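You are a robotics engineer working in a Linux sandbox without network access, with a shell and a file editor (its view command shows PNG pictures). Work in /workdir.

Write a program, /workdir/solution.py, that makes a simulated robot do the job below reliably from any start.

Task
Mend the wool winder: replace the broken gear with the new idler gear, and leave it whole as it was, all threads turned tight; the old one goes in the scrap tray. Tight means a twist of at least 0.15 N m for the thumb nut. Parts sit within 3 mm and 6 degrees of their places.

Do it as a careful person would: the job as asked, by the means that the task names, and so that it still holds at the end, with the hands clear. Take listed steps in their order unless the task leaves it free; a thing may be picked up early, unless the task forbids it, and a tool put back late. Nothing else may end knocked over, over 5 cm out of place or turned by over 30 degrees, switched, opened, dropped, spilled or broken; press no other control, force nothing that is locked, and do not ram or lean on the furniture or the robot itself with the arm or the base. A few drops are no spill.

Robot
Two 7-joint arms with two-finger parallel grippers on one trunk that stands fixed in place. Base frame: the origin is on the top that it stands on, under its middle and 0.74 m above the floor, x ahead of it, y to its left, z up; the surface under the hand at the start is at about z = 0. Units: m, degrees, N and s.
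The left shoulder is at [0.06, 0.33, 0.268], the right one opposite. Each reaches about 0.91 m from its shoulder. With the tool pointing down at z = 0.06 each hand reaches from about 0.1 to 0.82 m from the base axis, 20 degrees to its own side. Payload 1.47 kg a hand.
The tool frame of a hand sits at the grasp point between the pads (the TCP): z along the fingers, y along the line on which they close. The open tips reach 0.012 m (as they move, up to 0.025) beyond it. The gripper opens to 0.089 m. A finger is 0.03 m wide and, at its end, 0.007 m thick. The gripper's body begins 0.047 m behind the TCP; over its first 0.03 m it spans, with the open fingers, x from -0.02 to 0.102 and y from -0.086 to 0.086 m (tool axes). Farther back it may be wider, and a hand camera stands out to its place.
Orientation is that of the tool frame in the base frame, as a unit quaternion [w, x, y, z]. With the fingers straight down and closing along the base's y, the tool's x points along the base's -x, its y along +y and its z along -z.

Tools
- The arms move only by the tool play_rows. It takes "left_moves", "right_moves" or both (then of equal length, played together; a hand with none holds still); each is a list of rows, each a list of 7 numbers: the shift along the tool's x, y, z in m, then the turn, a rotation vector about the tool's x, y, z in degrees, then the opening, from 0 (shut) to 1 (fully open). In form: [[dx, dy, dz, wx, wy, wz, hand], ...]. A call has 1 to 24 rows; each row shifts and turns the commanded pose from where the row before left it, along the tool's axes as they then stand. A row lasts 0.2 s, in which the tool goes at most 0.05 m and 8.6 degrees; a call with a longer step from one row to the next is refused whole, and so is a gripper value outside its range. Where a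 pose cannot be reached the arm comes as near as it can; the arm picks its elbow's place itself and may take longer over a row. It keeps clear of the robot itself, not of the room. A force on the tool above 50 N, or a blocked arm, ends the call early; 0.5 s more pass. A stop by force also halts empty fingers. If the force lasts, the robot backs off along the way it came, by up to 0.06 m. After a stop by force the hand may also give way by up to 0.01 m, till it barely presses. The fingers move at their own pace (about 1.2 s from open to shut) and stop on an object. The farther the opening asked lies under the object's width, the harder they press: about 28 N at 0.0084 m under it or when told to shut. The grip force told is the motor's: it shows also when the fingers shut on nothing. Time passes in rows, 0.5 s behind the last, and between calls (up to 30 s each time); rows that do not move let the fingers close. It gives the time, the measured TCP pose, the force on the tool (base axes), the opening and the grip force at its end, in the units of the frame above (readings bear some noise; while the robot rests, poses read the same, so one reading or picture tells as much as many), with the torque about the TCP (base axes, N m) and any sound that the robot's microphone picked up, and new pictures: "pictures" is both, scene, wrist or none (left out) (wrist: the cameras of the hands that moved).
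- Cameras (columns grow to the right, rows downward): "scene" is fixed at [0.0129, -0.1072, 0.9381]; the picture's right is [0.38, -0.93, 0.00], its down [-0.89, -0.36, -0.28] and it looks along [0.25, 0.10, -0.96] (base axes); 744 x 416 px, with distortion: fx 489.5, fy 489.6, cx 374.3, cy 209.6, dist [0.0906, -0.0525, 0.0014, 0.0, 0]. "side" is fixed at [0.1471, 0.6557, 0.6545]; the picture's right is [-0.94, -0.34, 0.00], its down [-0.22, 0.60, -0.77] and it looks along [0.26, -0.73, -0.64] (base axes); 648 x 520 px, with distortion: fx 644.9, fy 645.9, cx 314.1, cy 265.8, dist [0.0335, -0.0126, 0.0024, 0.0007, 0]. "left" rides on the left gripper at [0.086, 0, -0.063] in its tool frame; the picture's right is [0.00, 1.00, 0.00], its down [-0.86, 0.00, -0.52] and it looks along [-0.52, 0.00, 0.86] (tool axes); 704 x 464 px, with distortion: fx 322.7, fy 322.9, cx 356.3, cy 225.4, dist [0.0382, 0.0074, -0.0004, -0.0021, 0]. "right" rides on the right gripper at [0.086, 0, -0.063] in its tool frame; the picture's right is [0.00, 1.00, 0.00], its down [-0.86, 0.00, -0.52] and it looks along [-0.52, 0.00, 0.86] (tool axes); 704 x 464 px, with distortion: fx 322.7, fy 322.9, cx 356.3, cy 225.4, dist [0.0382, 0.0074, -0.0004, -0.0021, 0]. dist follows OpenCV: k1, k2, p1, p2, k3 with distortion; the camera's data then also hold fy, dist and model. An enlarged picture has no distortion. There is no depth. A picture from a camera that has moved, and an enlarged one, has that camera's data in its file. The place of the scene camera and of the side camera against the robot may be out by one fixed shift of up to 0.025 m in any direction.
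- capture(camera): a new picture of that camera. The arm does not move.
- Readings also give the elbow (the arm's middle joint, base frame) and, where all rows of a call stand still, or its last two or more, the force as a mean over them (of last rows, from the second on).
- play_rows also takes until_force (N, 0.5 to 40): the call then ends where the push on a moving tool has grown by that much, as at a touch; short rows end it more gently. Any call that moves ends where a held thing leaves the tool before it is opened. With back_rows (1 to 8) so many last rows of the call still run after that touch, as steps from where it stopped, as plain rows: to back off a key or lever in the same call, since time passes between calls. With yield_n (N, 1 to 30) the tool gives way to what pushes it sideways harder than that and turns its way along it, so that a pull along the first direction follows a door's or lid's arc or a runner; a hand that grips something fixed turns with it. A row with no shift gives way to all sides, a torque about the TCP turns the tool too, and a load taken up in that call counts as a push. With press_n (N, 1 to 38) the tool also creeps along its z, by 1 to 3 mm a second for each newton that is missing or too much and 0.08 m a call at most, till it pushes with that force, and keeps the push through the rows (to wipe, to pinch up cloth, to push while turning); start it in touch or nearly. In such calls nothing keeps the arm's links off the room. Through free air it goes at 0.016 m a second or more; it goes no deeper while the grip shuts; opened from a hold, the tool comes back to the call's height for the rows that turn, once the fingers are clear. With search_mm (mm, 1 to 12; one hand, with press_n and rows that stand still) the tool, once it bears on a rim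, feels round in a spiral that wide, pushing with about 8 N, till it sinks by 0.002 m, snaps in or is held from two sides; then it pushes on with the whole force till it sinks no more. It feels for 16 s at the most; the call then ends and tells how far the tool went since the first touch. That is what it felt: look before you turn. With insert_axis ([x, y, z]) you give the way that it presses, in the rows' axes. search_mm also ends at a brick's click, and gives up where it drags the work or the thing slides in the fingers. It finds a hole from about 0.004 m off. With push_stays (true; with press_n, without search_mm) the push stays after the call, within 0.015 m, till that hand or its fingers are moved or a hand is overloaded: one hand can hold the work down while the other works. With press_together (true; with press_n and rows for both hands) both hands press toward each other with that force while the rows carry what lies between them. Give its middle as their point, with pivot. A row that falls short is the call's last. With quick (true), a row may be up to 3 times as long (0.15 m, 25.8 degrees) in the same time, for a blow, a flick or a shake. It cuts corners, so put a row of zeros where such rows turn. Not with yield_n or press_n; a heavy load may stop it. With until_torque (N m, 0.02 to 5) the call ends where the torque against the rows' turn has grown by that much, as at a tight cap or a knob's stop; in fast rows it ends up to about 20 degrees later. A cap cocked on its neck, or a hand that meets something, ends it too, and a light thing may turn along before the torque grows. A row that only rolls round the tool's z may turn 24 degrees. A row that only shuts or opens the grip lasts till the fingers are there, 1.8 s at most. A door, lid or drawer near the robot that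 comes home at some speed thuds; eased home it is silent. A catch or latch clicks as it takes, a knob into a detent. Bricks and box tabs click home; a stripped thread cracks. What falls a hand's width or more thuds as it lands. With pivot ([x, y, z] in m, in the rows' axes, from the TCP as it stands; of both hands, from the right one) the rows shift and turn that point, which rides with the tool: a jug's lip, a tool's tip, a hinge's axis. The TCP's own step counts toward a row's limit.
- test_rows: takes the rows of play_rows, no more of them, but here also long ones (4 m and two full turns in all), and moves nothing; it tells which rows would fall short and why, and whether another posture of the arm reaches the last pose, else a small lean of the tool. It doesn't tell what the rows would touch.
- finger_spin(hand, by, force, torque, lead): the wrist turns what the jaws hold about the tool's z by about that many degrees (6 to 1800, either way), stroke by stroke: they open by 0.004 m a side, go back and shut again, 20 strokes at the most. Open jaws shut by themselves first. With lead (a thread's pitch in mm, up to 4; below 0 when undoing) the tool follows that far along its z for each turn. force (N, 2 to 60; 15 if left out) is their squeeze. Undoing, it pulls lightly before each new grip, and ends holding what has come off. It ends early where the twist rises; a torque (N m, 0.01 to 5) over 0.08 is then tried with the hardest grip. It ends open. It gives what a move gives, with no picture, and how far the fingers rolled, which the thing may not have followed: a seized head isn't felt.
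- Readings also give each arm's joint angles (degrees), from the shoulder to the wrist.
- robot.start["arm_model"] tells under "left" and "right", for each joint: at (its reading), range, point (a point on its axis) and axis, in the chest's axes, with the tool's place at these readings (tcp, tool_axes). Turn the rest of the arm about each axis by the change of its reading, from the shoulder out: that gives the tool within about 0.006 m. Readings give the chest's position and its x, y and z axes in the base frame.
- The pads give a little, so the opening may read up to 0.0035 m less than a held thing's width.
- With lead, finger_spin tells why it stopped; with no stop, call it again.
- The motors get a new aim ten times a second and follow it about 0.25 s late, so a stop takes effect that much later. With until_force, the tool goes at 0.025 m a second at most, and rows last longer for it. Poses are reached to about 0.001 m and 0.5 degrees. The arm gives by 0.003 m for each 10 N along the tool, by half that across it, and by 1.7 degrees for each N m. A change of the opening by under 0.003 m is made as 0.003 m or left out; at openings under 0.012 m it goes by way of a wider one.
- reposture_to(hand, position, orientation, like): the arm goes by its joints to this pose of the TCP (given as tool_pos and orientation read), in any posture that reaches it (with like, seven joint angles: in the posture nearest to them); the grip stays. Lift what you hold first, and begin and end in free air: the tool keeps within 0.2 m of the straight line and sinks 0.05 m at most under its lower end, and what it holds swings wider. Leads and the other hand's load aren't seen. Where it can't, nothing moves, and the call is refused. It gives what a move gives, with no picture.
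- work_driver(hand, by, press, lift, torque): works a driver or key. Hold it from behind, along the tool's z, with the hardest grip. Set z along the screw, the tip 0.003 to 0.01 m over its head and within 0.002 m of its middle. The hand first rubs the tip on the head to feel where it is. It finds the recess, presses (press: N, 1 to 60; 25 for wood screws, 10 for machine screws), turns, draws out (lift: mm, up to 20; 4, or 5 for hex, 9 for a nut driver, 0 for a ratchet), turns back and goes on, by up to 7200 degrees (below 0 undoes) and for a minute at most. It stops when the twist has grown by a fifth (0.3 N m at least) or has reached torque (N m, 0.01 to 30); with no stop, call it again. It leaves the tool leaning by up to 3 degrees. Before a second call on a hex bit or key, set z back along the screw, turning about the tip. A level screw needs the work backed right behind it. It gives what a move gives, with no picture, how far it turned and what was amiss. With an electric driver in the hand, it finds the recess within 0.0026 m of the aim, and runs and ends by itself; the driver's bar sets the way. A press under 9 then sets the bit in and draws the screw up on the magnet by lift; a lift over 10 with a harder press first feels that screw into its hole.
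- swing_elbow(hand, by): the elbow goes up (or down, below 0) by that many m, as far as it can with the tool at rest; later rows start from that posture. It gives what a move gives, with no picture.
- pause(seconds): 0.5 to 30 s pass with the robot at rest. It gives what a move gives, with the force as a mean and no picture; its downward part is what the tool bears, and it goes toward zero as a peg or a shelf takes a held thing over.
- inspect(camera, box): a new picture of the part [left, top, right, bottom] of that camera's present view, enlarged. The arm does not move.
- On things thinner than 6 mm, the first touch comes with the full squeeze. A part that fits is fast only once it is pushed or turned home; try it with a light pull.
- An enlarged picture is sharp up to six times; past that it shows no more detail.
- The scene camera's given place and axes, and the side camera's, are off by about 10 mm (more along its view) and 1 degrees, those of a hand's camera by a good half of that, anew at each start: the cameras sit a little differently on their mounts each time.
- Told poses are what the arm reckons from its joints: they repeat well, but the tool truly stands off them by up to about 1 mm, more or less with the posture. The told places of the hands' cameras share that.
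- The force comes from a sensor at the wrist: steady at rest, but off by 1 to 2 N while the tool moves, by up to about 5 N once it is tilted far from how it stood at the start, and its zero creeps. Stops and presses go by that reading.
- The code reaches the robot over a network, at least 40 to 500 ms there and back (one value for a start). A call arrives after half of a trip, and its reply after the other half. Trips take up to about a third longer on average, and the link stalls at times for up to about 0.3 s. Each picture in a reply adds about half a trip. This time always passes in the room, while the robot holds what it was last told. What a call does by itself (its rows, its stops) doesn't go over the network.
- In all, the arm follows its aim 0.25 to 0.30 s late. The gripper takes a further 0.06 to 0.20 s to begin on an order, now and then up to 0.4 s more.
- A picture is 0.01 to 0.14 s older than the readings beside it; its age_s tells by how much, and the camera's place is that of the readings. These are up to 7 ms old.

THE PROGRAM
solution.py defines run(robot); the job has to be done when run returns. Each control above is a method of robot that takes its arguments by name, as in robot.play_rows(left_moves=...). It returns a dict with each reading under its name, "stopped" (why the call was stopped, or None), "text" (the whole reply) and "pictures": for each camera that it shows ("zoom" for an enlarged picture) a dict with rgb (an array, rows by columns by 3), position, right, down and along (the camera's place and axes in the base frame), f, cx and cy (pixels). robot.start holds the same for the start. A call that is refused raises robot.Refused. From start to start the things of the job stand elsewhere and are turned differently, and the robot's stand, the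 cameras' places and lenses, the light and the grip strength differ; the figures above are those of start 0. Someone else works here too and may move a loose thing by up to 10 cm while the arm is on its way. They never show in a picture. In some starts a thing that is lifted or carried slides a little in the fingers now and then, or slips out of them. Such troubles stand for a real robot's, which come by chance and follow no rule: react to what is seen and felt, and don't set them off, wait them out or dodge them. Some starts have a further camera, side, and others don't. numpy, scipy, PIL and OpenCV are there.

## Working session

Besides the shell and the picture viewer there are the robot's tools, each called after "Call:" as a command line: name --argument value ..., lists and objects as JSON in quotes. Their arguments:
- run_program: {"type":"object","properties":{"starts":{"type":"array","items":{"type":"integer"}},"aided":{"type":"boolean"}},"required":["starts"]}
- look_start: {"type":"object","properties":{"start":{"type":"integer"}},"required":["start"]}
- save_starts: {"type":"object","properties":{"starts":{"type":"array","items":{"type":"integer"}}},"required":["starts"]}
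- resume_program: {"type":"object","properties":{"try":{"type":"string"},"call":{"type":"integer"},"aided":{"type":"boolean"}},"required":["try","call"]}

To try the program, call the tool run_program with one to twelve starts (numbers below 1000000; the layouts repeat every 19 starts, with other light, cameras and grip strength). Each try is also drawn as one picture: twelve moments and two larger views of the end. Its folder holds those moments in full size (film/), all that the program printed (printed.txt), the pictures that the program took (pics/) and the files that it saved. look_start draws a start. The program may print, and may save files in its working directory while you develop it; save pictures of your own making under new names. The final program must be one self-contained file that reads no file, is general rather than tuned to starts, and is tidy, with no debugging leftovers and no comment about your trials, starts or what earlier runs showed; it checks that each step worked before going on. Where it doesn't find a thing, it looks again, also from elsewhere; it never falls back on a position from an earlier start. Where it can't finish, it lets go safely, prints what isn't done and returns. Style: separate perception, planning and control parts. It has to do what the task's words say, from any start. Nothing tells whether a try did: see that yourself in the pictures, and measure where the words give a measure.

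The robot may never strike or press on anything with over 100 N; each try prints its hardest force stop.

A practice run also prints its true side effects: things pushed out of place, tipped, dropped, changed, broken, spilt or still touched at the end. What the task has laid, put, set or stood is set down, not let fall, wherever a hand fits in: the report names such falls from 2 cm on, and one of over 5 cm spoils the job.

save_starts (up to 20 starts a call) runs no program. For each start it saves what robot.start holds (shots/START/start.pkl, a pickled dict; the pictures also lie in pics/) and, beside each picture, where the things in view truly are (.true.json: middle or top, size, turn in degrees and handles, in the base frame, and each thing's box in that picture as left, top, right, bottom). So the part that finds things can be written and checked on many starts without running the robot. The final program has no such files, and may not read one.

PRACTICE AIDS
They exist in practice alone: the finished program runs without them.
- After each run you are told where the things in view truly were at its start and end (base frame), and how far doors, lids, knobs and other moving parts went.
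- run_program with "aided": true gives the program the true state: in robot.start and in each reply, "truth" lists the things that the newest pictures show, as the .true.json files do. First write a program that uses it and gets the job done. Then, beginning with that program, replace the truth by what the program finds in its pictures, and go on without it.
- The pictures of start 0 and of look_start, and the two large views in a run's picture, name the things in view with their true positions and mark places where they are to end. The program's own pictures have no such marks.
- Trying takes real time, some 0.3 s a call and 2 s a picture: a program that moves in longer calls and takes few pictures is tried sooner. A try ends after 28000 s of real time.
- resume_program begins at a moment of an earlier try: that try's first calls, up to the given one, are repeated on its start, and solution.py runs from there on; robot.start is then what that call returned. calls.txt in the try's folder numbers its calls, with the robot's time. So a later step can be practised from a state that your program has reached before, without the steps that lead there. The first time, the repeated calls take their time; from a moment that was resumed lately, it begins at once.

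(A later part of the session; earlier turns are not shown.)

```bash
cd /workdir/dev; cat p4_fit.py p5_find.py
```

```text
# ======================================================================================
# Perception: cameras, and fitting shapes to the edges in their pictures
# ======================================================================================

class Mount:
    """What is learnt about a camera: its true place as a step in its own axes, and the bench's colour in it."""

    def __init__(self):
        self.step = np.zeros(6)
        self.bench = None


class View:
    """One picture, with its camera and the bodies, such as fingers, that stand in it."""

    def __init__(self, picture, mount=None, blockers=()):
        axes = np.column_stack([picture['right'], picture['down'], picture['along']])
        self.told = pose(picture['position'], Rotation.from_matrix(axes).as_matrix())
        self.mount = mount or Mount()
        self.blockers = list(blockers)
        self.rgb = np.asarray(picture['rgb'])
        self.size = np.array(self.rgb.shape[1::-1])
        self.focal = np.array([picture['f'], picture.get('fy', picture['f'])])
        self.centre = np.array([picture['cx'], picture['cy']])
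        self.dist = np.asarray(picture.get('dist', np.zeros(5)), float)

    @cached_property
    def channels(self):
        """Brightness and two colour differences, to find edges in."""
        red, green, blue = np.sqrt(self.rgb.astype(np.float32) / 255).transpose(2, 0, 1)
        return np.dstack([(red + green + blue) / 3, 2 * (red - green), 1.4 * (green - blue)])

    @cached_property
    def tints(self):
        """Masks of the pixels by tint. Colours count against the bench's, the commonest in a camera's first view."""
        level = np.log(cv2.GaussianBlur(self.rgb.astype(np.float32), (0, 0), 0.9) + 8)
        chroma = level[..., [0, 2]] - level[..., [1]]
        if self.mount.bench is None:
            counts, a, b = np.histogram2d(*chroma.reshape(-1, 2).T, bins=100, range=[[-1, 1], [-1, 1]])
            i, j = np.unravel_index(ndimage.gaussian_filter(counts, 1.0).argmax(), counts.shape)
            self.mount.bench = np.array([a[i], b[j]]) + 0.01
        redder, bluer = (chroma - self.mount.bench).transpose(2, 0, 1)
        bench = np.hypot(redder / 0.07, bluer / 0.14) < 1
        red = redder > 0.62
        yellow = ~red & (bluer < -0.05 - 0.7 * np.maximum(redder, 0.25))
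        pale = ~bench & ~yellow & (redder < 0.27) & (level[..., 1] > np.log(60))
        return {'bench': bench, 'any': ~bench, 'red': red, 'yellow': yellow, 'pale': pale}

    @property
    def camera(self):
        return self.told @ nudged(np.eye(4), self.mount.step)

    @property
    def eye(self):
        return self.camera[:3, 3]

    def project(self, points, camera=None):
        local = carry(inverse(self.camera if camera is None else camera), np.atleast_2d(points))
        depth = np.maximum(local[:, 2], 1e-4)
        x, y = np.clip(local[:, 0] / depth, -1.6, 1.6), np.clip(local[:, 1] / depth, -1.6, 1.6)
        k1, k2, p1, p2, k3 = self.dist
        r2 = x * x + y * y
        scale = 1 + r2 * (k1 + r2 * (k2 + r2 * k3))
        return self.centre + self.focal * np.column_stack([x * scale + 2 * p1 * x * y + p2 * (r2 + 2 * x * x),
                                                           y * scale + p1 * (r2 + 2 * y * y) + 2 * p2 * x * y])

    def covered(self, bodies):
        """The mask of the pixels that the bodies cover."""
        columns, rows = np.meshgrid(*[np.arange(1.5, n, 4) for n in self.size])
        matrix = np.array([[self.focal[0], 0, self.centre[0]], [0, self.focal[1], self.centre[1]], [0, 0, 1]])
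        plain = cv2.undistortPoints(np.dstack([columns, rows]).reshape(-1, 1, 2), matrix, self.dist)[:, 0]
        coarse = hidden(carry(self.camera, 2 * lifted(plain, 1.0)), self.eye, bodies).reshape(rows.shape)
        return cv2.resize(coarse.astype(np.uint8), tuple(self.size), interpolation=cv2.INTER_NEAREST) > 0

    def inside(self, pixels, border=0):
        return np.all((pixels >= border) & (pixels <= self.size - 1 - border), axis=-1)

    def pixels_per_metre(self, point):
        return self.focal[0] / max(carry(inverse(self.camera), point)[2], 0.02)


def sample(image, pixels, border=cv2.BORDER_REPLICATE):
    """The image's values at an array of pixel places, of two or three dimensions."""
    places = np.asarray(pixels, np.float32)
    grid = places.reshape(len(places), -1, 2)
    values = cv2.remap(image, grid, None, cv2.INTER_LINEAR, borderMode=border)
    return values.reshape(places.shape[:-1] + image.shape[2:])


class Match:
    """The edge points of a shape in one view, each with the picture's edge nearest to it."""

    def __init__(self, view, shape, T, others, reach):
        self.view = view
        points, tangents = map(np.vstack, zip(*shape.edges(carry(inverse(T), view.eye))))
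        world = carry(T, points)
        pixels = view.project(world)
        along = view.project(world + 1e-4 * tangents @ T[:3, :3].T) - pixels
        scale = view.pixels_per_metre(carry(T, shape.middle))
        keep = np.flatnonzero(view.inside(pixels, 4) & (np.linalg.norm(along, axis=1) > 2e-5 * scale))
        bodies = [(shape.pieces, T, -0.25 * MM)] + [(s.pieces, S, 0.5 * MM) for s, S in others] + view.blockers
        keep = keep[~hidden(world[keep], view.eye, bodies)]
        self.index, self.points, self.pixels = keep, points[keep], pixels[keep]
        self.normals = unit(along[keep]) @ [[0, 1], [-1, 0]]
        self.noise = np.hypot(0.4, 0.12 * MM * scale)
        self.scale = scale
        self.offsets, self.strength = np.zeros((2, len(keep)))
        if len(keep):
            self._search(max(2.5, reach * scale))
        self.targets = self.pixels + self.normals * self.offsets[:, None]

    def _search(self, reach):
        stride = max(0.5, reach / 14)
        steps = np.arange(-np.ceil(reach / stride) - 4, np.ceil(reach / stride) + 5) * stride
        across = self.pixels[:, None] + steps[None, :, None] * self.normals[:, None]
        sideways = (self.normals @ [[0, 1], [-1, 0]])[:, None] * max(0.8, 0.25 * MM * self.scale)
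        profile = np.mean([sample(self.view.channels, across + k * sideways) for k in (-2, -1, 0, 1, 2)], axis=0)
        width = max(1.0, 0.8 / stride)
        slope = np.linalg.norm(ndimage.gaussian_filter1d(profile, width, axis=1, order=1), axis=2) * width
        left, middle, right = slope[:, :-2], slope[:, 1:-1], slope[:, 2:]
        merit = middle / (middle + 0.03) * np.exp(-0.5 * (steps[1:-1] / (0.7 * reach)) ** 2)
        merit *= (middle >= left) & (middle > right) & (np.abs(steps[1:-1]) <= reach)
        best = (np.arange(len(merit)), merit.argmax(axis=1))
        peak = 0.5 * (left[best] - right[best]) / np.minimum(left[best] - 2 * middle[best] + right[best], -1e-9)
        self.offsets = steps[1:-1][best[1]] + np.clip(peak, -1, 1) * stride
        self.strength = np.clip((middle[best] - 0.004) / 0.012, 0, 1) * (merit[best] > 0)

    def misfit(self, T, camera):
        """How far each point lies off its picture edge, in units of the noise."""
        pixels = self.view.project(carry(T, self.points), camera)
        return ((pixels - self.targets) * self.normals).sum(axis=1) / self.noise


class Fit:
    """A fitted pose; score is the share of the edges in sight that lie on picture edges."""

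    def __init__(self, T, matches):
        self.pose = T
        self.count = sum(len(m.points) for m in matches)
        on_edge = sum((m.strength * (np.abs(m.offsets) < 2.5 * m.noise)).sum() for m in matches)
        self.score = on_edge / (self.count + 15)


ON_TOP = (0.02, 0.02, 1e-6, 1e-4, 1e-4, 20)     # how freely a pose may change: sliding on a level top
LOOSE = (0.02, 0.02, 0.02, 20, 20, 20)
IN_FINGERS = (0.004, 0.0015, 0.004, 0.4, 8, 1.5)
NEAR = (4, 2.5, 1.5, 1, 0.7, 0.7)
FAR = (12, 8, 6, 4, 2.5, 1.5, 1)
MOUNT_PLAY = np.array([0.005, 0.005, 0.009, 0.7, 0.7, 0.7])
PROBE = np.array([1e-5, 1e-5, 1e-5, 1e-2, 1e-2, 1e-2])


def fit_shape(views, shape, guess, freedom=ON_TOP, reaches=NEAR, others=(), mount=None, axes=np.eye(3)):
    """Move the shape from the guess, as freely along the axes as told, until its edges lie on those of the pictures.

    The edges are sought within each of the reaches (mm) in turn. A mount that is given is fitted too."""
    def moved(state):
        return nudged(guess, (state[:6].reshape(2, 3) @ axes.T).ravel())

    def misfits(state, matches):
        T = moved(state)
        return np.concatenate([m.misfit(T, m.view.told @ nudged(np.eye(4), state[6:]) if m.view.mount is mount
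                                        else cameras[m.view]) for m in matches])

    state = np.concatenate([np.zeros(6), mount.step if mount else []])
    spread = np.concatenate([freedom, MOUNT_PLAY if mount else []])
    probes = np.diag(np.tile(PROBE, 2)[:len(state)])
    cameras = {view: view.camera for view in views}
    for reach in reaches:
        matches = [Match(view, shape, moved(state), others, reach * MM) for view in views]
        strength = np.concatenate([m.strength for m in matches])
        if strength.sum() < 8:
            break
        tolerance = np.concatenate([np.full(len(m.points), max(1.2, 0.3 * reach * MM * m.scale / m.noise))
                                    for m in matches])
        error = misfits(state, matches)
        slopes = np.column_stack([(misfits(state + probe, matches) - error) / probe.sum() for probe in probes])
        change = np.zeros(len(state))
        for _ in range(8):
            weight = strength / (1 + ((error + slopes @ change) / tolerance) ** 2) ** 2 / (2 * tolerance) ** 2
            change = -np.linalg.solve(slopes.T @ (slopes * weight[:, None]) + np.diag(spread ** -2.0),
                                      slopes.T @ (weight * error) + state * spread ** -2.0)
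        state = state + change
        if mount:
            mount.step = state[6:]
    return Fit(moved(state), [Match(view, shape, moved(state), others, 0.7 * MM) for view in views])


# ======================================================================================
# Perception: finding things by their outlines and tints
# ======================================================================================

class Grid:
    """Square cells on a level plane; the first index runs along x."""

    def __init__(self, low, high, cell):
        self.low, self.cell = np.asarray(low, float), cell
        self.shape = tuple(np.ceil((np.asarray(high) - self.low) / cell).astype(int) + 1)

    def points(self, z):
        i, j = np.indices(self.shape)
        return np.dstack([self.low[0] + i * self.cell, self.low[1] + j * self.cell, np.full(self.shape, z)])

    def index(self, points):
        cells = np.rint((points[..., :2] - self.low) / self.cell).astype(int)
        return np.clip(cells[..., 0], 0, self.shape[0] - 1), np.clip(cells[..., 1], 0, self.shape[1] - 1)

    def fill(self, image, points, value):
        """Paint the convex hull of the points."""
        corners = np.rint((points[:, 1::-1] - self.low[::-1]) / self.cell * 16).astype(np.int32)
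        cv2.fillConvexPoly(image, cv2.convexHull(corners), value, shift=4)

    def redraw(self, view, image, z):
        """The view's image as it falls on the cells at that height; 0 outside the picture."""
        pixels = view.project(self.points(z).reshape(-1, 3)).reshape(self.shape + (2,))
        return sample(image.astype(np.float32), pixels, cv2.BORDER_CONSTANT)


def disc(radius):
    return cv2.getStructuringElement(cv2.MORPH_ELLIPSE, (2 * int(round(radius)) + 1,) * 2)


def stencil(shape, T, eye, z, cell):
    """Weights that add up to 1 over the shape's outline, as the eye sees it on a plane, and to -1 just around it."""
    def fallen(points):
        return (eye + (points - eye) * (z - eye[2]) / (points[:, 2:] - eye[2]))[:, :2] - flat(T)

    band = max(2, 0.006 / cell)
    half = (np.ceil(np.abs(fallen(carry(T, shape.corners))).max() / cell) + band + 2) * cell
    grid = Grid((-half, -half), (half - cell / 2,) * 2, cell)
    inside = np.zeros(grid.shape, np.uint8)
    for piece in shape.pieces:
        grid.fill(inside, fallen(carry(T, piece.corners)), 1)
    around = cv2.dilate(inside, disc(band + 1)) - cv2.dilate(inside, disc(1))
    return (inside / inside.sum() - around / around.sum()).astype(np.float32)


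class Search:
    """Where in one view a thing could be, by how well its outline covers pixels of its tint and stands out."""

    def __init__(self, view, thing, known):
        self.view, self.thing = view, thing
        blocked = view.covered(view.blockers)
        self.evidence = []
        for tint, shape in (('any', thing.shape), (thing.tint, thing.tinted)):
            explained = view.covered([(other.shape.pieces, other.pose, 0.002) for other in known
                                      if tint in ('any', other.tint)])
            self.evidence.append((np.where(blocked | explained, 0, np.where(view.tints[tint], 0.5, -0.5)), shape))

    def scan(self, centre, span, stances):
        """For the cells round the centre, the best merit of the stances (poses over the origin) and which has it."""
        shape = self.thing.shape
        cell = float(np.clip(shape.radius / 20, 0.001, 0.004))
        z = np.mean([carry(stance, shape.middle)[2] for stance in stances])
        grid = Grid(centre - span - 2 * shape.radius, centre + span + 2 * shape.radius, cell)
        merits = np.zeros((len(stances),) + grid.shape, np.float32)
        for image, shape in self.evidence:
            plan = grid.redraw(self.view, image, z)
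            for merit, stance in zip(merits, stances):
                weights = stencil(shape, shifted(stance, [*centre, 0]), self.view.eye, z, cell)
                merit += cv2.filter2D(plan, -1, weights, borderType=cv2.BORDER_CONSTANT) / 2
        places = grid.points(0.0)
        merits[:, np.abs(places[..., :2] - centre).max(axis=2) > span] = 0
        return places, merits

    def candidates(self, centre, span, stances, count=3):
        """The likeliest poses, each with its merit (1 at best)."""
        places, merits = self.scan(np.asarray(centre, float), span, stances)
        best = merits.max(axis=0)
        found = []
        for _ in range(count):
            peak = np.unravel_index(best.argmax(), best.shape)
            if best[peak] < 0.2:
                break
            best[np.linalg.norm(places - places[peak], axis=2) < self.thing.shape.radius] = 0
            near, local = self.scan(places[peak][:2], 0.01 + 0.4 * self.thing.shape.radius, stances)
            k, i, j = np.unravel_index(local.argmax(), local.shape)
            found.append((float(local[k, i, j]), shifted(stances[k], near[i, j])))
        return sorted(found, key=lambda pair: -pair[0])


def stances_of(thing, z=0.0):
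    """The thing standing over the origin at that height, at every turn that looks different."""
    stride = 5 if thing.period == 20 else 7.5
    return [upright(0, 0, z, yaw) for yaw in np.arange(0, max(thing.period, 1), stride)]


def tint_share(view, thing, T):
    """The share of the thing's surface in sight that has its tint."""
    points = carry(T, thing.tinted.skin)
    pixels = view.project(points)
    seen = view.inside(pixels) & ~hidden(points, view.eye, view.blockers + [(thing.shape.pieces, T, -0.5 * MM)])
    return float(sample(view.tints[thing.tint].astype(np.float32), pixels[seen]).mean()) if seen.any() else 0.0


def recognise(view, thing, guess, others, freedom=ON_TOP, reaches=NEAR, axes=np.eye(3)):
    """The thing's pose near the guess, or None if the view doesn't show it there."""
    turns = (0, 7, -7) if thing.period == 20 else (0,)
    fit = max((fit_shape([view], thing.shape, guess @ turn('z', yaw), freedom, reaches, others, axes=axes)
               for yaw in turns), key=lambda fit: fit.score)
    if fit.score < 0.45 or tint_share(view, thing, fit.pose) < 0.25:
        return None
    return fit.pose if thing.period else fit.pose @ turn('z', -heading(inverse(guess) @ fit.pose))


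def surroundings(thing, T, margin):
    """The corners of a box round the thing."""
    corners = carry(T, thing.shape.corners)
    return np.vstack([corners + margin * step for step in np.vstack([np.eye(3)[:2], -np.eye(3)[:2]])])


def rough_mount(views, winder, known):
    """A first guess at the winder's pose and at the sideways shift of the camera that took all the views."""
    seen = []
    for view in views:
        found = Search(view, winder, known).candidates(flat(winder.pose), 0.035, [turn('z', heading(winder.pose))], 1)
        seen += [(view, view.project(carry(T, winder.shape.middle))) for _, T in found]

    def misfits(state):
        middle = carry(winder.pose, winder.shape.middle) + [*state[:2], 0]
        errors = [view.project(middle, view.camera @ pose((*state[2:], 0))) - pixel for view, pixel in seen]
        return np.concatenate([np.ravel(errors), state / 0.01])

    state = optimize.least_squares(misfits, np.zeros(4), loss='soft_l1', x_scale=0.01).x
    return shifted(winder.pose, [*state[:2], 0]), np.array([*state[2:], 0, 0, 0, 0])
```

```bash
cd /workdir/dev; cat p6_plan.py p7_control.py
```

```text
# ======================================================================================
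# Perception: what stands where on the bench
# ======================================================================================

CHART = Grid((-0.15, -0.75), (0.85, 0.75), 0.003)
TALL = 0.28


def paint(heights, bodies):
    """Raise the chart's heights to the tops of the bodies, each a shape and its pose."""
    layer = np.zeros_like(heights)
    corners = [carry(T, piece.corners) for shape, T in bodies for piece in shape.pieces]
    for points in sorted(corners, key=lambda points: points[:, 2].max()):
        CHART.fill(layer, points, float(points[:, 2].max()))
    return np.maximum(heights, layer)


def chart_clutter(views, bodies):
    """How high things other than the bodies may stand: up to where some view sees bare bench past the spot."""
    heights = np.full(CHART.shape, TALL, np.float32)
    masks = [(view.tints['bench'] & ~view.covered(view.blockers)).astype(np.uint8) for view in views]
    masks = [cv2.erode(cv2.medianBlur(mask, 3), disc(1)).astype(np.float32) for mask in masks]
    for z in np.arange(0, TALL, 0.02):
        plan = CHART.points(z)
        for view, mask in zip(views, masks):
            rays = plan - view.eye
            cells = (heights > z) & (np.hypot(rays[..., 0], rays[..., 1]) < -rays[..., 2] * 0.85)
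            pixels = np.full(CHART.shape + (2,), -9.0)
            pixels[cells] = view.project(plan[cells])
            heights[sample(mask, pixels, cv2.BORDER_CONSTANT) > 0.5] = z
    known = cv2.dilate(paint(np.zeros_like(heights), bodies), disc(4)) > 0
    clutter = cv2.morphologyEx(((heights > 0) & ~known).astype(np.uint8), cv2.MORPH_OPEN, disc(1))
    return heights * clutter


class Bench:
    """What is known of the winder, its parts, the tray and the clutter around them."""

    def __init__(self):
        self.winder = Thing('winder', FRAME, 'any', 360)
        self.tray = Thing('scrap tray', TRAY, 'pale', 90)
        self.parts = make_parts()
        for part in self.parts[:-1]:
            self.note(part, seated=True)
        self.clutter = np.full(CHART.shape, TALL, np.float32)

    def note(self, part, seated, T=None):
        """Record that the part is on its seat, or else lies at T; T is None for one in a hand."""
        part.seated, part.pose = seated, T
        fitted = [part for part in self.parts if part.seated]
        red = [Placed(part.tinted, part.seat) for part in fitted if part.tint == 'red']
        self.winder.shape = winder_with(fitted)
        self.winder.tint, self.winder.tinted = ('red', Shape(*red)) if red else ('any', self.winder.shape)

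    def things(self, but=None):
        return [thing for thing in [self.winder, self.tray] + self.parts if thing.pose is not None and thing is not but]

    def bodies(self, but=None):
        return [(TRUNK, np.eye(4))] + [(thing.shape, thing.pose) for thing in self.things(but)]

    def has_room(self, thing, T):
        """Whether the thing could lie at T without running into the known bodies."""
        heights = cv2.erode(paint(np.zeros(CHART.shape, np.float32), self.bodies(but=thing)), disc(2))
        return headroom(heights, carry(T, thing.shape.skin)) > -0.005

    def heights(self, margin=0.0, but=None):
        """The height of what stands within the margin of each cell."""
        return cv2.dilate(paint(self.clutter, self.bodies(but)), disc(margin / CHART.cell))


# ======================================================================================
# Planning: routes, grasps and places to set things down
# ======================================================================================

WRIST_RANGE = 160
HOVER = 0.06


def headroom(heights, points):
    """How far the points could sink before one meets something that stands on the bench."""
    under = heights[CHART.index(points)]
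    return float(np.min(points[:, 2] - under, where=under > 0, initial=1.0))


def gripper_skin(opening):
    return np.vstack([fingers(round(opening, 3)).skin, HOUSING.skin])


def plan_route(bench, hand, goal):
    """Corners of the lowest way to the goal: straight up, across on the level, straight down."""
    start = hand.tool
    skin = gripper_skin(max(hand.width, hand.opening))
    if hand.load:
        skin = np.vstack([skin, carry(hand.hold, hand.load.shape.skin)])
    heights = bench.heights(margin=0.009)
    level = max(start[2, 3], goal[2, 3])
    first, last = (raised(T, level - T[2, 3]) for T in (start, goal))
    across = np.cross(UP, unit(last[:3, 3] - first[:3, 3]))
    halfway = hand.trail(first, last, count=2)[0]
    detours = [[], [pose(first[:3, 3], last[:3, :3])], [pose(last[:3, 3], first[:3, :3])]]
    detours += [[shifted(halfway, across * side)] for side in (0.08, -0.08, 0.16, -0.16)]
    best_cost, best = np.inf, None
    for detour in detours:
        corners = [first] + detour + [last]
        poses = [T for a, b in zip(corners, corners[1:]) for T in hand.trail(a, b, step=0.01, swing=5)]
        rise = max(0.0, 0.008 - min(headroom(heights, carry(T, skin)) for T in poses))
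        length = sum(distance(flat(a), flat(b)) for a, b in zip(corners, corners[1:]))
        cost = rise + 0.2 * length + 0.005 * len(detour)
        if cost < best_cost and level + rise < 0.5 and all(abs(hand.wrist_turn(T)) < 172 for T in detour):
            best_cost, best = cost, [raised(T, rise) for T in corners] + [goal]
        if rise == 0:
            break
    if best is None:
        raise Setback(f'the {hand.side} hand has no free way')
    return best


def rank_poses(bench, options, opening, but=None):
    """Of the options, each (hand, tool pose, penalty), those that leave the gripper room, the best first."""
    skin = gripper_skin(opening)
    charts = [(margin, bench.heights(margin, but)) for margin in (0.018, 0.012, 0.006, 0.003)]
    ranked = []
    for hand, T, penalty in options:
        points = carry(T, skin)
        room = next((margin for margin, heights in charts if headroom(heights, points) > 0.001), None)
        if room and hand.strain(T) < np.inf:
            ranked.append((hand.strain(T) + penalty - room / 0.006, hand, T))
    return [(hand, T) for _, hand, T in sorted(ranked, key=lambda option: option[0])]


def plan_spots(bench, hand, part):
    """Poses at which the held part could stand clear of everything and of the work to come, the best first."""
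    room = ndimage.distance_transform_edt(bench.heights() == 0) * CHART.cell
    sites = [carry(bench.winder.pose, (x * MM, 0, 0))[:2] for x in (SPINDLE_X, 0, DRIVE_X, 100)]
    sites += [flat(thing.pose) for thing in (bench.tray, bench.parts[-1]) if thing.pose is not None]
    plan = CHART.points(0.0)
    from_work = np.min([np.linalg.norm(plan[..., :2] - site, axis=2) for site in sites], axis=0)
    room = np.minimum(room, from_work - (0.11 if part.shape.corners[:, 2].max() > 0.05 else 0.05))
    places = plan[::4, ::4][room[::4, ::4] > 0.015]
    outline = part.shape.skin[::7]
    seat = bench.winder.pose @ part.seat
    spots = []
    for swing in (0, 45, -45, 90, -90):
        stance = turn('z', heading(seat) + swing)
        spare = room[CHART.index(places[:, None] + carry(stance, outline))].min(axis=1)
        cost = (np.linalg.norm(places[:, :2] - flat(seat), axis=1) / 0.1 + abs(swing) / 180
                - np.minimum(spare, 0.045) / 0.012)
        spots += [(cost[i], shifted(stance, places[i])) for i in np.argsort(cost)[:400] if spare[i] > 0.008]
    spots.sort(key=lambda spot: spot[0] + hand.strain(spot[1] @ part.grip))
    return [T for _, T in spots]


# ======================================================================================
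# Control: one hand's moves, its touch and its camera
# ======================================================================================

class Setback(Exception):
    """A step didn't work out; it may be tried again."""


class Link:
    """The robot, and its newest readings."""

    def __init__(self, robot):
        self.robot, self.reply = robot, robot.start

    def ask(self, control, **arguments):
        try:
            return getattr(self.robot, control)(**arguments)
        except self.robot.Refused as refusal:
            raise Setback(f'the robot refused {control}: {refusal}') from None

    def act(self, control, **arguments):
        self.reply = self.ask(control, **arguments)
        return self.reply

    def heard(self, sound):
        return any('heard' in line and sound in line for line in self.reply['text'].splitlines())


CLEAR_HEIGHT = 0.40
SQUEEZE = 0.010                                        # how far under a thing's width the fingers are told to go
STIFFNESS = np.array([6700.0, 6700.0, 3300.0])         # of the arm, in N/m


class Hand:
    def __init__(self, link, side):
        self.link, self.side = link, side
        self.outward = 1 if side == 'left' else -1
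        start = link.robot.start
        self.shoulder = np.add(start['arm_model'][side]['point'][1], start['chest position'])
        self.mount = Mount()
        self.lens = View(start['pictures'][side], self.mount)
        self.camera = inverse(self.tool) @ self.lens.told
        self.calibrated = False
        self.opening = self.width
        self.zero = np.zeros(6)
        self.load = None                               # the part in the fingers,
        self.hold = None                               # its pose in the tool's frame
        self.held_width = None

    # ---- readings

    def read(self, name):
        return self.link.reply[f'{self.side}_{name}']

    @property
    def tool(self):
        w, x, y, z = self.read('orientation')
        return pose(self.read('tool_pos'), Rotation.from_quat([x, y, z, w]).as_matrix())

    @property
    def width(self):
        return self.read('grip_width')

    @property
    def wrench(self):
        """Force and torque on the tool since it was last tared."""
        return np.concatenate([self.read('ft_force'), self.read('torque')]) - self.zero

    def tare(self):
        self.zero = self.zero + self.wrench

    # ---- reach

    def _wrist(self, T):
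        return T[:3, 3] - 0.15 * T[:3, 2] - self.shoulder

    def _bearing(self, T):
        x, y, _ = self._wrist(T)
        return np.degrees(np.arctan2(y, x))

    def wrist_turn(self, T):
        """About how far the last joint stands from the middle of its range at that pose."""
        return wrap(twist(T) - self._bearing(T) - 180)

    def strain(self, T):
        """How awkward the pose is for the arm: 0 at ease, without end if out of the question."""
        arm = self._wrist(T)[:2]
        span, wrist = np.linalg.norm(arm), abs(self.wrist_turn(T))
        if wrist > WRIST_RANGE or not 0.17 < span < 0.68:
            return np.inf
        from_trunk = np.linalg.norm(self.shoulder[:2] + np.outer(np.linspace(0, 1, 30), arm), axis=1).min()
        return ((wrist / WRIST_RANGE) ** 4 + max(0, 0.27 - span, span - 0.58) / 0.04
                + max(0, 0.12 - from_trunk) / 0.006)

    def reaches(self, *goals):
        """Whether the arm can go through these poses."""
        poses = [self.tool]
        for goal in goals:
            poses += self.trail(poses[-1], goal, step=0.3, swing=45)
        rows = [self.row(difference(np.eye(4), inverse(a) @ b)) for a, b in zip(poses, poses[1:])]
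        return 'every row is in reach' in self.link.ask('test_rows', **{f'{self.side}_moves': rows[:24]})['text']

    # ---- rows

    def trail(self, start, goal, step=0.04, swing=8.4, count=None):
        """Evenly spaced poses after start up to goal; the wrist turns the way that its range allows."""
        spin = self.wrist_turn(goal) - self.wrist_turn(start) + wrap(self._bearing(goal) - self._bearing(start))
        if abs(wrap(spin)) < 25:
            spin = wrap(spin)
        rest = difference(start, pose(goal[:3, 3], (turn('z', -spin) @ goal)[:3, :3]))
        count = count or int(np.ceil(max(np.linalg.norm(rest[:3]) / step,
                                         (abs(spin) + np.linalg.norm(rest[3:])) / swing, 1)))
        return [nudged(nudged(start, rest * share), [0, 0, 0, 0, 0, spin * share])
                for share in np.arange(1, count + 1) / count]

    def row(self, step=(0,) * 6):
        return [float(v) for v in step] + [float(np.clip(self.opening / FULL_OPENING, 0, 1))]

    def still(self, count=2):
        return [self.row()] * count

    def rows_to(self, *goals, step=0.04):
        """Rows from the measured pose through the goals, with a halt at each."""
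        rows, here = [], self.tool
        for goal in goals:
            change = difference(here, goal)
            if goal is goals[-1] or np.linalg.norm(change[:3]) > 0.002 or np.linalg.norm(change[3:]) > 1:
                poses = [here] + self.trail(here, goal, step)
                rows += [self.row(difference(np.eye(4), inverse(a) @ b)) for a, b in zip(poses, poses[1:])]
                rows += self.still(1)
                here = goal
        return rows

    def rows_by(self, shift, step=0.04):
        """Rows that shift the commanded pose, in base axes."""
        count = int(np.ceil(np.linalg.norm(shift) / step))
        return [self.row([*(self.tool[:3, :3].T @ shift / count), 0, 0, 0]) for _ in range(count)]

    def rows_rolling(self, degrees, step=23):
        count = max(1, int(np.ceil(abs(degrees) / step)))
        return [self.row([0, 0, 0, 0, 0, degrees / count])] * count

    def rows_opening(self, opening):
        self.opening = min(opening, FULL_OPENING)
        return self.still(1)

    # ---- moves

    def play(self, rows, **options):
        """Play the rows, and tell whether something stopped them. A load that is gone is a setback."""
        for first in range(0, len(rows), 24):
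            stopped = self.link.act('play_rows', **{f'{self.side}_moves': rows[first:first + 24]}, **options)['stopped']
            self._check_load()
            if stopped:
                return True
        return False

    def take(self, part, T):
        """Note that the fingers have closed on the part, which lay at T; they bring it to their middle."""
        self.load, self.held_width = part, self.width
        self.hold = inverse(self.tool) @ T
        self.hold[1, 3] -= carry(self.hold, part.grip[:3, 3])[1]

    def _check_load(self):
        if self.load and self.width < self.held_width - 0.005:
            part, self.load = self.load, None
            part.last_seen = flat(self.tool @ self.hold)
            raise Setback(f'the {part.name} slipped out of the fingers')

    def go(self, *goals, step=0.04, **options):
        """Move through free air to the last of the goals."""
        if self.play(self.rows_to(*goals, step=step), **options):
            raise Setback(f'the {self.side} hand was stopped: {self.link.reply["stopped"]}')
        miss = difference(self.tool, goals[-1])
        if np.linalg.norm(miss[:3]) > 0.004 or np.linalg.norm(miss[3:]) > 2:
            raise Setback(f'the {self.side} hand fell short of its goal')

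    def set_opening(self, opening):
        self.play(self.rows_opening(opening))

    def feel_down(self, depth, force=3.0, step=0.0012):
        """Sink by up to that depth, and tell whether the tool touched something."""
        return self.play(self.rows_by(-UP * depth, step), until_force=force)

    def relax(self):
        """Move until the tool bears next to no force."""
        for _ in range(4):
            give = self.wrench[:3] / STIFFNESS
            if np.linalg.norm(give) < 0.0008:
                break
            self.play(self.rows_by(give) + self.still())

    def reposture(self, goal):
        """Rise, and go to a high pose with the elbow up and the wrist unwound."""
        self.play(self.rows_by(UP * max(0.0, CLEAR_HEIGHT - self.tool[2, 3])))
        x, y, z, w = Rotation.from_matrix(goal[:3, :3]).as_quat()
        like = [-self.outward * self._bearing(goal), -25, 0, 115, 0, 95, self.outward * self.wrist_turn(goal)]
        self.link.act('reposture_to', hand=self.side, position=goal[:3, 3].tolist(), orientation=[w, x, y, z], like=like)

    def raise_elbow(self):
        """Bring the elbow back up, if it has drifted to a side."""
        elbow, wrist = self.read('elbow') - self.shoulder, self._wrist(self.tool)
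        if abs(np.cross(UP, unit(wrist * [1, 1, 0])) @ elbow) > 0.07:
            self.link.act('swing_elbow', hand=self.side, by=0.1)

    @property
    def rest(self):
        return pointing_down((0.27, 0.52 * self.outward, CLEAR_HEIGHT), 180)

    # ---- the camera

    def viewpoint(self, point, yaw, pitch, distance):
        """The tool pose from which the camera looks at the point."""
        T = pointing_down((0, 0, 0), yaw, pitch)
        camera = T @ self.camera
        return shifted(T, point - distance * camera[:3, 2] - camera[:3, 3])

    def look(self, points=None, at_load=False):
        """A new view, enlarged to the points if any are given."""
        if points is None:
            picture = self.link.ask('capture', camera=self.side)['pictures'][self.side]
        else:
            self.lens.told = self.tool @ self.camera
            size = self.lens.size
            pixels = np.clip(self.lens.project(points), 0, size)
            half = size * np.clip((np.ptp(pixels, axis=0) / size).max() * 1.15, 1 / 6, 1) / 2
            middle = np.clip((pixels.min(axis=0) + pixels.max(axis=0)) / 2, half, size - half)
            corners = [int(round(v)) for v in (*(middle - half), *(middle + half))]
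            picture = self.link.ask('inspect', camera=self.side, box=corners)['pictures']['zoom']
        blockers = [(fingers(round(self.width, 3)).pieces, self.tool, 0.001)]
        if self.load and not at_load:
            blockers.append((self.load.shape.pieces, self.tool @ self.hold, 0.004))
        return View(picture, self.mount, blockers)
```

```bash
cd /workdir/dev; cat p8_crew.py p9_job.py
```

```text
# ======================================================================================
# Control: the two hands as a crew that travels over the bench and looks for things
# ======================================================================================

LOOKOUTS = [(0.25, 0.0), (0.2, 0.18), (0.24, -0.28), (0.42, 0.14), (0.4, -0.2), (0.14, 0.08), (0.14, -0.12),
            (0.3, 0.34), (0.3, -0.42)]


class Crew:
    def __init__(self, robot, bench):
        self.link, self.bench = Link(robot), bench
        self.hands = [Hand(self.link, 'right'), Hand(self.link, 'left')]

    def holder(self, part):
        return next((hand for hand in self.hands if hand.load is part), None)

    def travel(self, hand, goal):
        """Take the hand to the goal, with the other one out of the way."""
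        for other in self.hands:
            if other is not hand and distance(other.tool[:3, 3], other.rest[:3, 3]) > 0.02:
                other.go(*plan_route(self.bench, other, other.rest))
        hand.go(*plan_route(self.bench, hand, goal))
        hand.raise_elbow()

    def overlook(self, hand, place, wrist=100, distance=0.46):
        """A wide view from high over the place."""
        point = np.array([*place, 0.0])
        yaw = -hand.outward * wrist - hand.wrist_turn(pointing_down(point, 0))
        self.travel(hand, hand.viewpoint(point, yaw, 22, distance))
        return hand.look()

    # ---- the first look round

    def survey(self):
        """Find the winder, the tray and the new gear, and chart the rest."""
        bench, (right, left) = self.bench, self.hands
        left.opening = right.opening = FULL_OPENING
        left.reposture(left.rest)
        right.reposture(pointing_down((0.33, -0.1, CLEAR_HEIGHT), -30))
        views = self._find_winder(right)
        views += self.calibrate(right)
        wanted = [bench.tray, bench.parts[-1]]
        for count, place in enumerate(LOOKOUTS[1:]):
            if count >= 2 and all(thing.pose is not None for thing in wanted):
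                break
            if right.strain(pointing_down((*place, 0.3), 180)) < 3:
                views.append(self.overlook(right, place))
                for thing in wanted:
                    if thing.pose is None:
                        self.spot(right, thing, views[-1], place, 0.3)
        bench.clutter = chart_clutter(views, bench.bodies())

    def _find_winder(self, hand):
        winder, views = self.bench.winder, []
        for place in LOOKOUTS[:5]:
            view = self.overlook(hand, place)
            views.append(view)
            for _, guess in Search(view, winder, []).candidates(place, 0.3, stances_of(winder)):
                winder.pose = recognise(view, winder, guess, [], (0.02, 0.02, 0.01, 1, 1, 10), FAR)
                if winder.pose is not None:
                    winder.pose = upright(*flat(winder.pose), 0, heading(winder.pose))
                    return views
        raise Setback("the winder isn't in sight")

    def calibrate(self, hand):
        """Learn the true place of the hand's camera from views of the winder from all sides."""
        winder, views = self.bench.winder, []
        middle = carry(winder.pose, (0, 0, 0.04))
        for wrist, distance in ((125, 0.4), (35, 0.4), (-50, 0.4), (-125, 0.4)):
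            yaw = -hand.outward * wrist - hand.wrist_turn(pointing_down(middle, 0))
            self.travel(hand, hand.viewpoint(middle, yaw, 0, distance))
            views.append(hand.look())
        guess, hand.mount.step = rough_mount(views, winder, self.bench.things(but=winder))
        fit = fit_shape(views, winder.shape, guess, ON_TOP, FAR[2:] + NEAR[3:], mount=hand.mount)
        if fit.score < 0.5:
            hand.mount.step = np.zeros(6)
            raise Setback(f"the {hand.side} camera's views of the winder don't agree")
        winder.pose, hand.calibrated = fit.pose, True
        return views

    # ---- finding one thing

    def measure(self, hand, thing, guess, reaches=NEAR):
        """Look closely whether the thing lies about there; its pose, or None."""
        view = hand.look(surroundings(thing, guess, 0.012))
        return recognise(view, thing, guess, self.bench.bodies(but=thing), reaches=reaches)

    def spot(self, hand, thing, view, place, span):
        """Search the view for the thing, within the span round the place; tell whether it is found."""
        search = Search(view, thing, self.bench.things(but=thing))
        for merit, guess in search.candidates(place, span, stances_of(thing)):
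            if merit > 0.3 and self.bench.has_room(thing, guess):
                thing.pose = self.measure(hand, thing, guess, FAR[2:])
                if thing.pose is not None:
                    return True
        return False

    def find(self, thing):
        """Look for a lost thing, first where it was last seen, then all over the bench."""
        near = LOOKOUTS[0] if thing.last_seen is None else thing.last_seen
        places = sorted(LOOKOUTS, key=lambda place: distance(place, near))
        for place, wrist in [(near, 100), (near, -60)] + [(place, 100) for place in places]:
            hand = min(self.hands, key=lambda hand: hand.strain(pointing_down((*place, 0.3), 180))
                       + 3 * (not hand.calibrated))
            if not hand.calibrated:
                self.calibrate(hand)
            if self.spot(hand, thing, self.overlook(hand, place, wrist), place, 0.25):
                return
        raise Setback(f"the {thing.name} isn't in sight")

    def confirm(self, hand, thing):
        """Measure a loose thing anew from close by; tell whether it still lies where it was."""
        before = thing.pose
        thing.lose()
        thing.pose = self.measure(hand, thing, before)
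        if thing.pose is None:
            self.spot(hand, thing, hand.look(), thing.last_seen, 0.13)
            return False
        return distance(flat(before), flat(thing.pose)) < 0.005

    def sight_winder(self, hand, part):
        """The winder's pose as this hand sees it from where it is, and the view of the part's seat."""
        winder = self.bench.winder
        seat = winder.pose @ part.seat
        view = hand.look(np.vstack([surroundings(part, seat, 0.01), carry(seat, ring(0.062, 0, 8))]))
        fit = fit_shape([view], winder.shape, winder.pose, (0.002, 0.002, 0.001, 0.1, 0.1, 0.4), NEAR[1:])
        if fit.score < 0.45:
            raise Setback("the winder doesn't look as it should")
        return fit.pose, view

    def sight_load(self, hand):
        """Measure how the held part sits in the fingers."""
        part, tool = hand.load, hand.tool
        view = hand.look(surroundings(part, tool @ hand.hold, 0.008), at_load=True)
        T = recognise(view, part, tool @ hand.hold, [], IN_FINGERS, axes=tool[:3, :3])
        if T is None:
            raise Setback(f"the {part.name} doesn't show in the fingers")
        hand.hold = inverse(tool) @ T


# ======================================================================================
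# The job
# ======================================================================================

SPARE_OPENING = 0.016       # how much wider than a part the fingers are as they come down on it
STROKE = 90.0               # degrees that the nut is turned between two grips
LEAD = 0.00025              # how far it moves along its thread in a stroke
PULL, PRESS = 0.003, 0.0014   # how far the arm is sprung to try whether it is loose, and to start its thread
THREAD = 0.005              # how far the nut stands above its seat when its thread is about to take
TIGHT = 0.22                # N m
SHAFT_TOPS = 0.068
TRIES = 5


class Job:
    def __init__(self, robot):
        self.bench = Bench()
        self.crew = Crew(robot, self.bench)

    def steps(self):
        cone, crank, nut, plate, broken, new = self.bench.parts
        return ([('look over the bench', self.crew.survey)]
                + [(f'take off the {part.name}', partial(self.lay_aside, part)) for part in (cone, crank, nut, plate)]
                + [('put the broken gear in the scrap tray', partial(self.scrap, broken))]
                + [(f'fit the {part.name}', partial(self.fit, part)) for part in (new, plate, nut, crank, cone)]
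                + [('take the hands away', self.withdraw)])

    def attempt(self, step):
        for tries_left in reversed(range(TRIES)):
            try:
                return step()
            except Setback as setback:
                print(f'Setback: {setback}.')
                if not tries_left:
                    raise
                self.back_off()

    def back_off(self):
        for hand in self.crew.hands:
            if hand.tool[2, 3] < 0.16:
                if not hand.load:
                    hand.set_opening(max(hand.opening, hand.width + 0.008))
                hand.play(hand.rows_by(UP * 0.05) + hand.still(1), until_force=8)

    def withdraw(self):
        for hand in self.crew.hands:
            self.crew.travel(hand, hand.rest)

    # ---- taking hold and letting go

    def close_on(self, hand, part, T):
        """Shut the fingers on the part, which lies at T."""
        hand.tare()
        hand.set_opening(part.width - SQUEEZE)
        if not -0.005 < hand.width - part.width < 0.003:
            hand.set_opening(part.width + SPARE_OPENING)
            raise Setback(f"the fingers didn't close on the {part.name}")
        hand.take(part, T)

    def let_go(self, hand):
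        part, hand.load = hand.load, None
        hand.play(hand.rows_opening(part.width + 0.009) + hand.still(1) + hand.rows_by(UP * 0.01) + hand.rows_by(UP * 0.05))

    def come_down(self, hand, grasp):
        """Lower the open fingers from a hover round what they are to take."""
        hand.go(raised(grasp, hand.tool[2, 3] - grasp[2, 3] - 0.01), grasp, step=0.005, until_force=4)

    def pick_up(self, part):
        """Take a loose part with the hand that is best placed for it."""
        for _ in range(4):
            if part.pose is None:
                self.crew.find(part)
            opening = part.width + SPARE_OPENING
            options = [(hand, T @ part.grip, 0 if hand.calibrated else 1.5)
                       for hand in self.crew.hands for T in part.twins(part.pose)]
            hand, grasp = self.first_in_reach(rank_poses(self.bench, options, opening, but=part), f'the {part.name}')
            grip = inverse(part.pose) @ grasp
            if not hand.calibrated:
                self.crew.calibrate(hand)
            hand.opening = opening
            self.crew.travel(hand, raised(grasp, HOVER))
            if self.crew.confirm(hand, part):
                break
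        else:
            raise Setback(f"the {part.name} doesn't stay in one place")
        self.come_down(hand, part.pose @ grip)
        if not self.crew.confirm(hand, part):
            raise Setback(f'the {part.name} was moved')
        T = part.pose
        part.lose()
        self.close_on(hand, part, T)
        hand.go(raised(hand.tool, 0.015), step=0.008)
        return hand

    def first_in_reach(self, choices, what):
        for hand, T in choices[:8]:
            if hand.reaches(raised(T, 0.15), T):
                return hand, T
        raise Setback(f'no hand can get at {what}')

    def lower_onto(self, hand, T):
        """Set the held part down at T, from a hover over it, and let go."""
        part = hand.load
        self.crew.sight_load(hand)
        goal = T @ inverse(hand.hold)
        hand.go(raised(goal, 0.005), step=0.005, until_force=4)
        if not hand.feel_down(0.01, force=2.5) or abs(hand.tool[2, 3] - goal[2, 3]) > 0.003:
            raise Setback(f"the {part.name} didn't meet the surface where it should")
        self.bench.note(part, False, T)
        self.let_go(hand)

    def set_down(self, hand):
        """Stand the held part on a free spot of the bench."""
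        part = hand.load
        spots = plan_spots(self.bench, hand, part)[:150]
        options = [(hand, T @ inverse(hand.hold), 0.02 * rank) for rank, T in enumerate(spots)]
        _, goal = self.first_in_reach(rank_poses(self.bench, options, part.width + SPARE_OPENING), 'a free spot')
        self.crew.travel(hand, raised(goal, 0.04))
        self.lower_onto(hand, goal @ hand.hold)

    # ---- stripping the winder

    def take_off(self, part):
        """Take a part off its seat, and lift it clear of the shafts."""
        hand = self.crew.hands[0]
        hand.opening = part.width + SPARE_OPENING
        self.crew.travel(hand, raised(self.bench.winder.pose @ part.seat @ part.grip, HOVER))
        seat = self.crew.sight_winder(hand, part)[0] @ part.seat
        self.come_down(hand, seat @ part.grip)
        if part.fixing == 'thread':
            seat = self.unscrew(hand, part, seat)
            hand.take(part, seat)
        else:
            self.close_on(hand, part, seat)
        self.bench.note(part, False)
        hand.go(raised(hand.tool, max(0.02, SHAFT_TOPS + 0.008 - seat[2, 3])), step=0.004)
        return hand

    def unscrew(self, hand, nut, seat):
        """Turn the nut back stroke by stroke until a light pull lifts it; gives its pose then."""
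        def stroke(sink):
            return (hand.rows_opening(nut.width + 0.01) + hand.rows_rolling(STROKE) + hand.rows_by(-UP * sink)
                    + hand.rows_opening(nut.width - SQUEEZE) + hand.rows_rolling(-STROKE))

        hand.play(hand.rows_by(UP * PULL) + hand.rows_rolling(-STROKE / 2) + hand.still(1))
        hand.tare()
        for risen in np.arange(0, 2 * THREAD, 2 * LEAD):
            hand.play(stroke(PULL - 2 * LEAD * (risen < THREAD)) + stroke(0) + hand.rows_by(UP * PULL) + hand.still(2))
            if hand.width < nut.width - 0.005:
                raise Setback("the fingers didn't close on the thumb nut")
            if hand.wrench[2] > -2.5:
                return hand.tool @ inverse(nut.grip)
        raise Setback("the thumb nut doesn't come off")

    def take(self, part):
        return self.crew.holder(part) or (self.take_off(part) if part.seated else self.pick_up(part))

    def lay_aside(self, part):
        self.set_down(self.take(part))

    def scrap(self, gear):
        tray = self.bench.tray
        hand = self.take(gear)
        for _ in range(4):
            if tray.pose is None:
                self.crew.find(tray)
            away = unit([*(flat(tray.pose) - hand.shoulder[:2]), 0])
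            options = [(hand, tray.pose @ at(0, 0, 4.5 + 25 * np.sin(np.radians(slant)))
                        @ turn(inverse(tray.pose)[:3, :3] @ np.cross(UP, away), slant) @ turn('z', yaw) @ inverse(hand.hold),
                        slant / 5) for yaw in range(0, 360, 15) for slant in (0, 8, 15, 22)]
            _, goal = self.first_in_reach(rank_poses(self.bench, options, gear.width + 0.009), 'the scrap tray')
            inside = inverse(tray.pose) @ goal @ hand.hold
            self.crew.travel(hand, raised(goal, HOVER))
            if self.crew.confirm(hand, tray):
                return self.lower_onto(hand, tray.pose @ inside)
        raise Setback("the scrap tray doesn't stay in one place")

    # ---- building it up again

    def seat_for(self, hand, winder):
        """Of the like poses of the held part on its seat, that which has the camera toward the crank's end."""
        def awkward(T):
            tool = T @ inverse(hand.hold)
            return max(15.0, abs(wrap(twist(tool) - heading(winder) - 180))) + 0.01 * abs(hand.wrist_turn(tool))
        return min(hand.load.twins(winder @ hand.load.seat), key=awkward)

    def fit(self, part):
        hand = self.take(part)
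        seat = self.seat_for(hand, self.bench.winder.pose)
        rise = max(0.03, SHAFT_TOPS + 0.008 - seat[2, 3])
        self.crew.travel(hand, raised(seat @ inverse(hand.hold), rise))
        self.crew.sight_load(hand)
        seat = self.seat_for(hand, self.crew.sight_winder(hand, part)[0])
        goal = seat @ inverse(hand.hold)
        hand.go(raised(goal, rise - 0.003))
        hand.tare()
        stand_off = {'thread': THREAD, 'click': 0.001}.get(part.fixing, 0.0)
        hand.feel_down(rise - 0.003 - stand_off - 0.016, step=0.004)
        for _ in range(4):
            hand.feel_down(hand.tool[2, 3] - goal[2, 3] - stand_off + 0.005, force=4)
            gap = hand.tool[2, 3] - goal[2, 3] - stand_off
            if gap < 0.002:
                break
        else:
            raise Setback(f'the {part.name} is stuck {gap / MM:.0f} mm above its seat')
        if part.fixing == 'click':
            self.click_on(hand)
        elif part.fixing == 'thread':
            self.screw_on(hand, part, seat)
        self.bench.note(part, True)
        hand.load = part
        self.let_go(hand)

    def click_on(self, hand):
        """Push the held part straight down until it snaps on."""
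        for _ in range(12):
            hand.play(hand.rows_by(hand.wrench[:3] / STIFFNESS * [1, 1, 0] - UP * 0.0016) + hand.still(2))
            snapped = hand.link.heard('snap')
            if snapped or hand.wrench[2] > 34:
                break
        hand.relax()
        if not snapped:
            raise Setback(f"the {hand.load.name} didn't click on")

    def screw_on(self, hand, nut, seat):
        """Run the nut down stroke by stroke, briskly until its last turn, and tighten it."""
        def reach_back(degrees):
            return hand.rows_opening(nut.width + 0.01) + hand.rows_by(UP * PRESS) + hand.rows_rolling(-degrees)

        def drive(sink, pace=23):
            return (hand.rows_opening(nut.width - SQUEEZE) + hand.rows_by(-UP * (PRESS + sink))
                    + hand.rows_rolling(STROKE, pace))

        hand.load, first = None, twist(hand.tool) + STROKE / 2
        hand.play(hand.rows_by(-UP * PRESS) + hand.rows_rolling(STROKE / 2, 12))
        for _ in range(round((THREAD - 2 * LEAD) / (2 * LEAD))):
            hand.play(reach_back(STROKE) + drive(LEAD) + reach_back(STROKE) + drive(LEAD))
        for _ in range(16):
            hand.play(reach_back(wrap(first - twist(hand.tool))) + hand.still(2))
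            hand.tare()
            if hand.play(drive(0, pace=5.7), until_torque=0.08):
                break
        else:
            raise Setback("the thumb nut's thread doesn't take")
        peak = 0.0
        for _ in range(3):
            hand.play(reach_back(wrap(first - twist(hand.tool))) + hand.rows_by(-UP * PRESS) + hand.still(2))
            hand.tare()
            hand.set_opening(nut.width - SQUEEZE)
            for _ in range(10):
                hand.play(hand.rows_rolling(6, 2))
                peak = max(peak, hand.wrench[5])
                if peak >= TIGHT:
                    return
        if peak < 0.17:
            raise Setback("the thumb nut doesn't get tight")


def run(robot):
    job = Job(robot)
    steps = job.steps()
    for done, (name, step) in enumerate(steps):
        try:
            job.attempt(step)
        except Setback:
            print('Not done: ' + '; '.join(name for name, _ in steps[done:]) + '.')
            return
    print('The winder is mended.')
```

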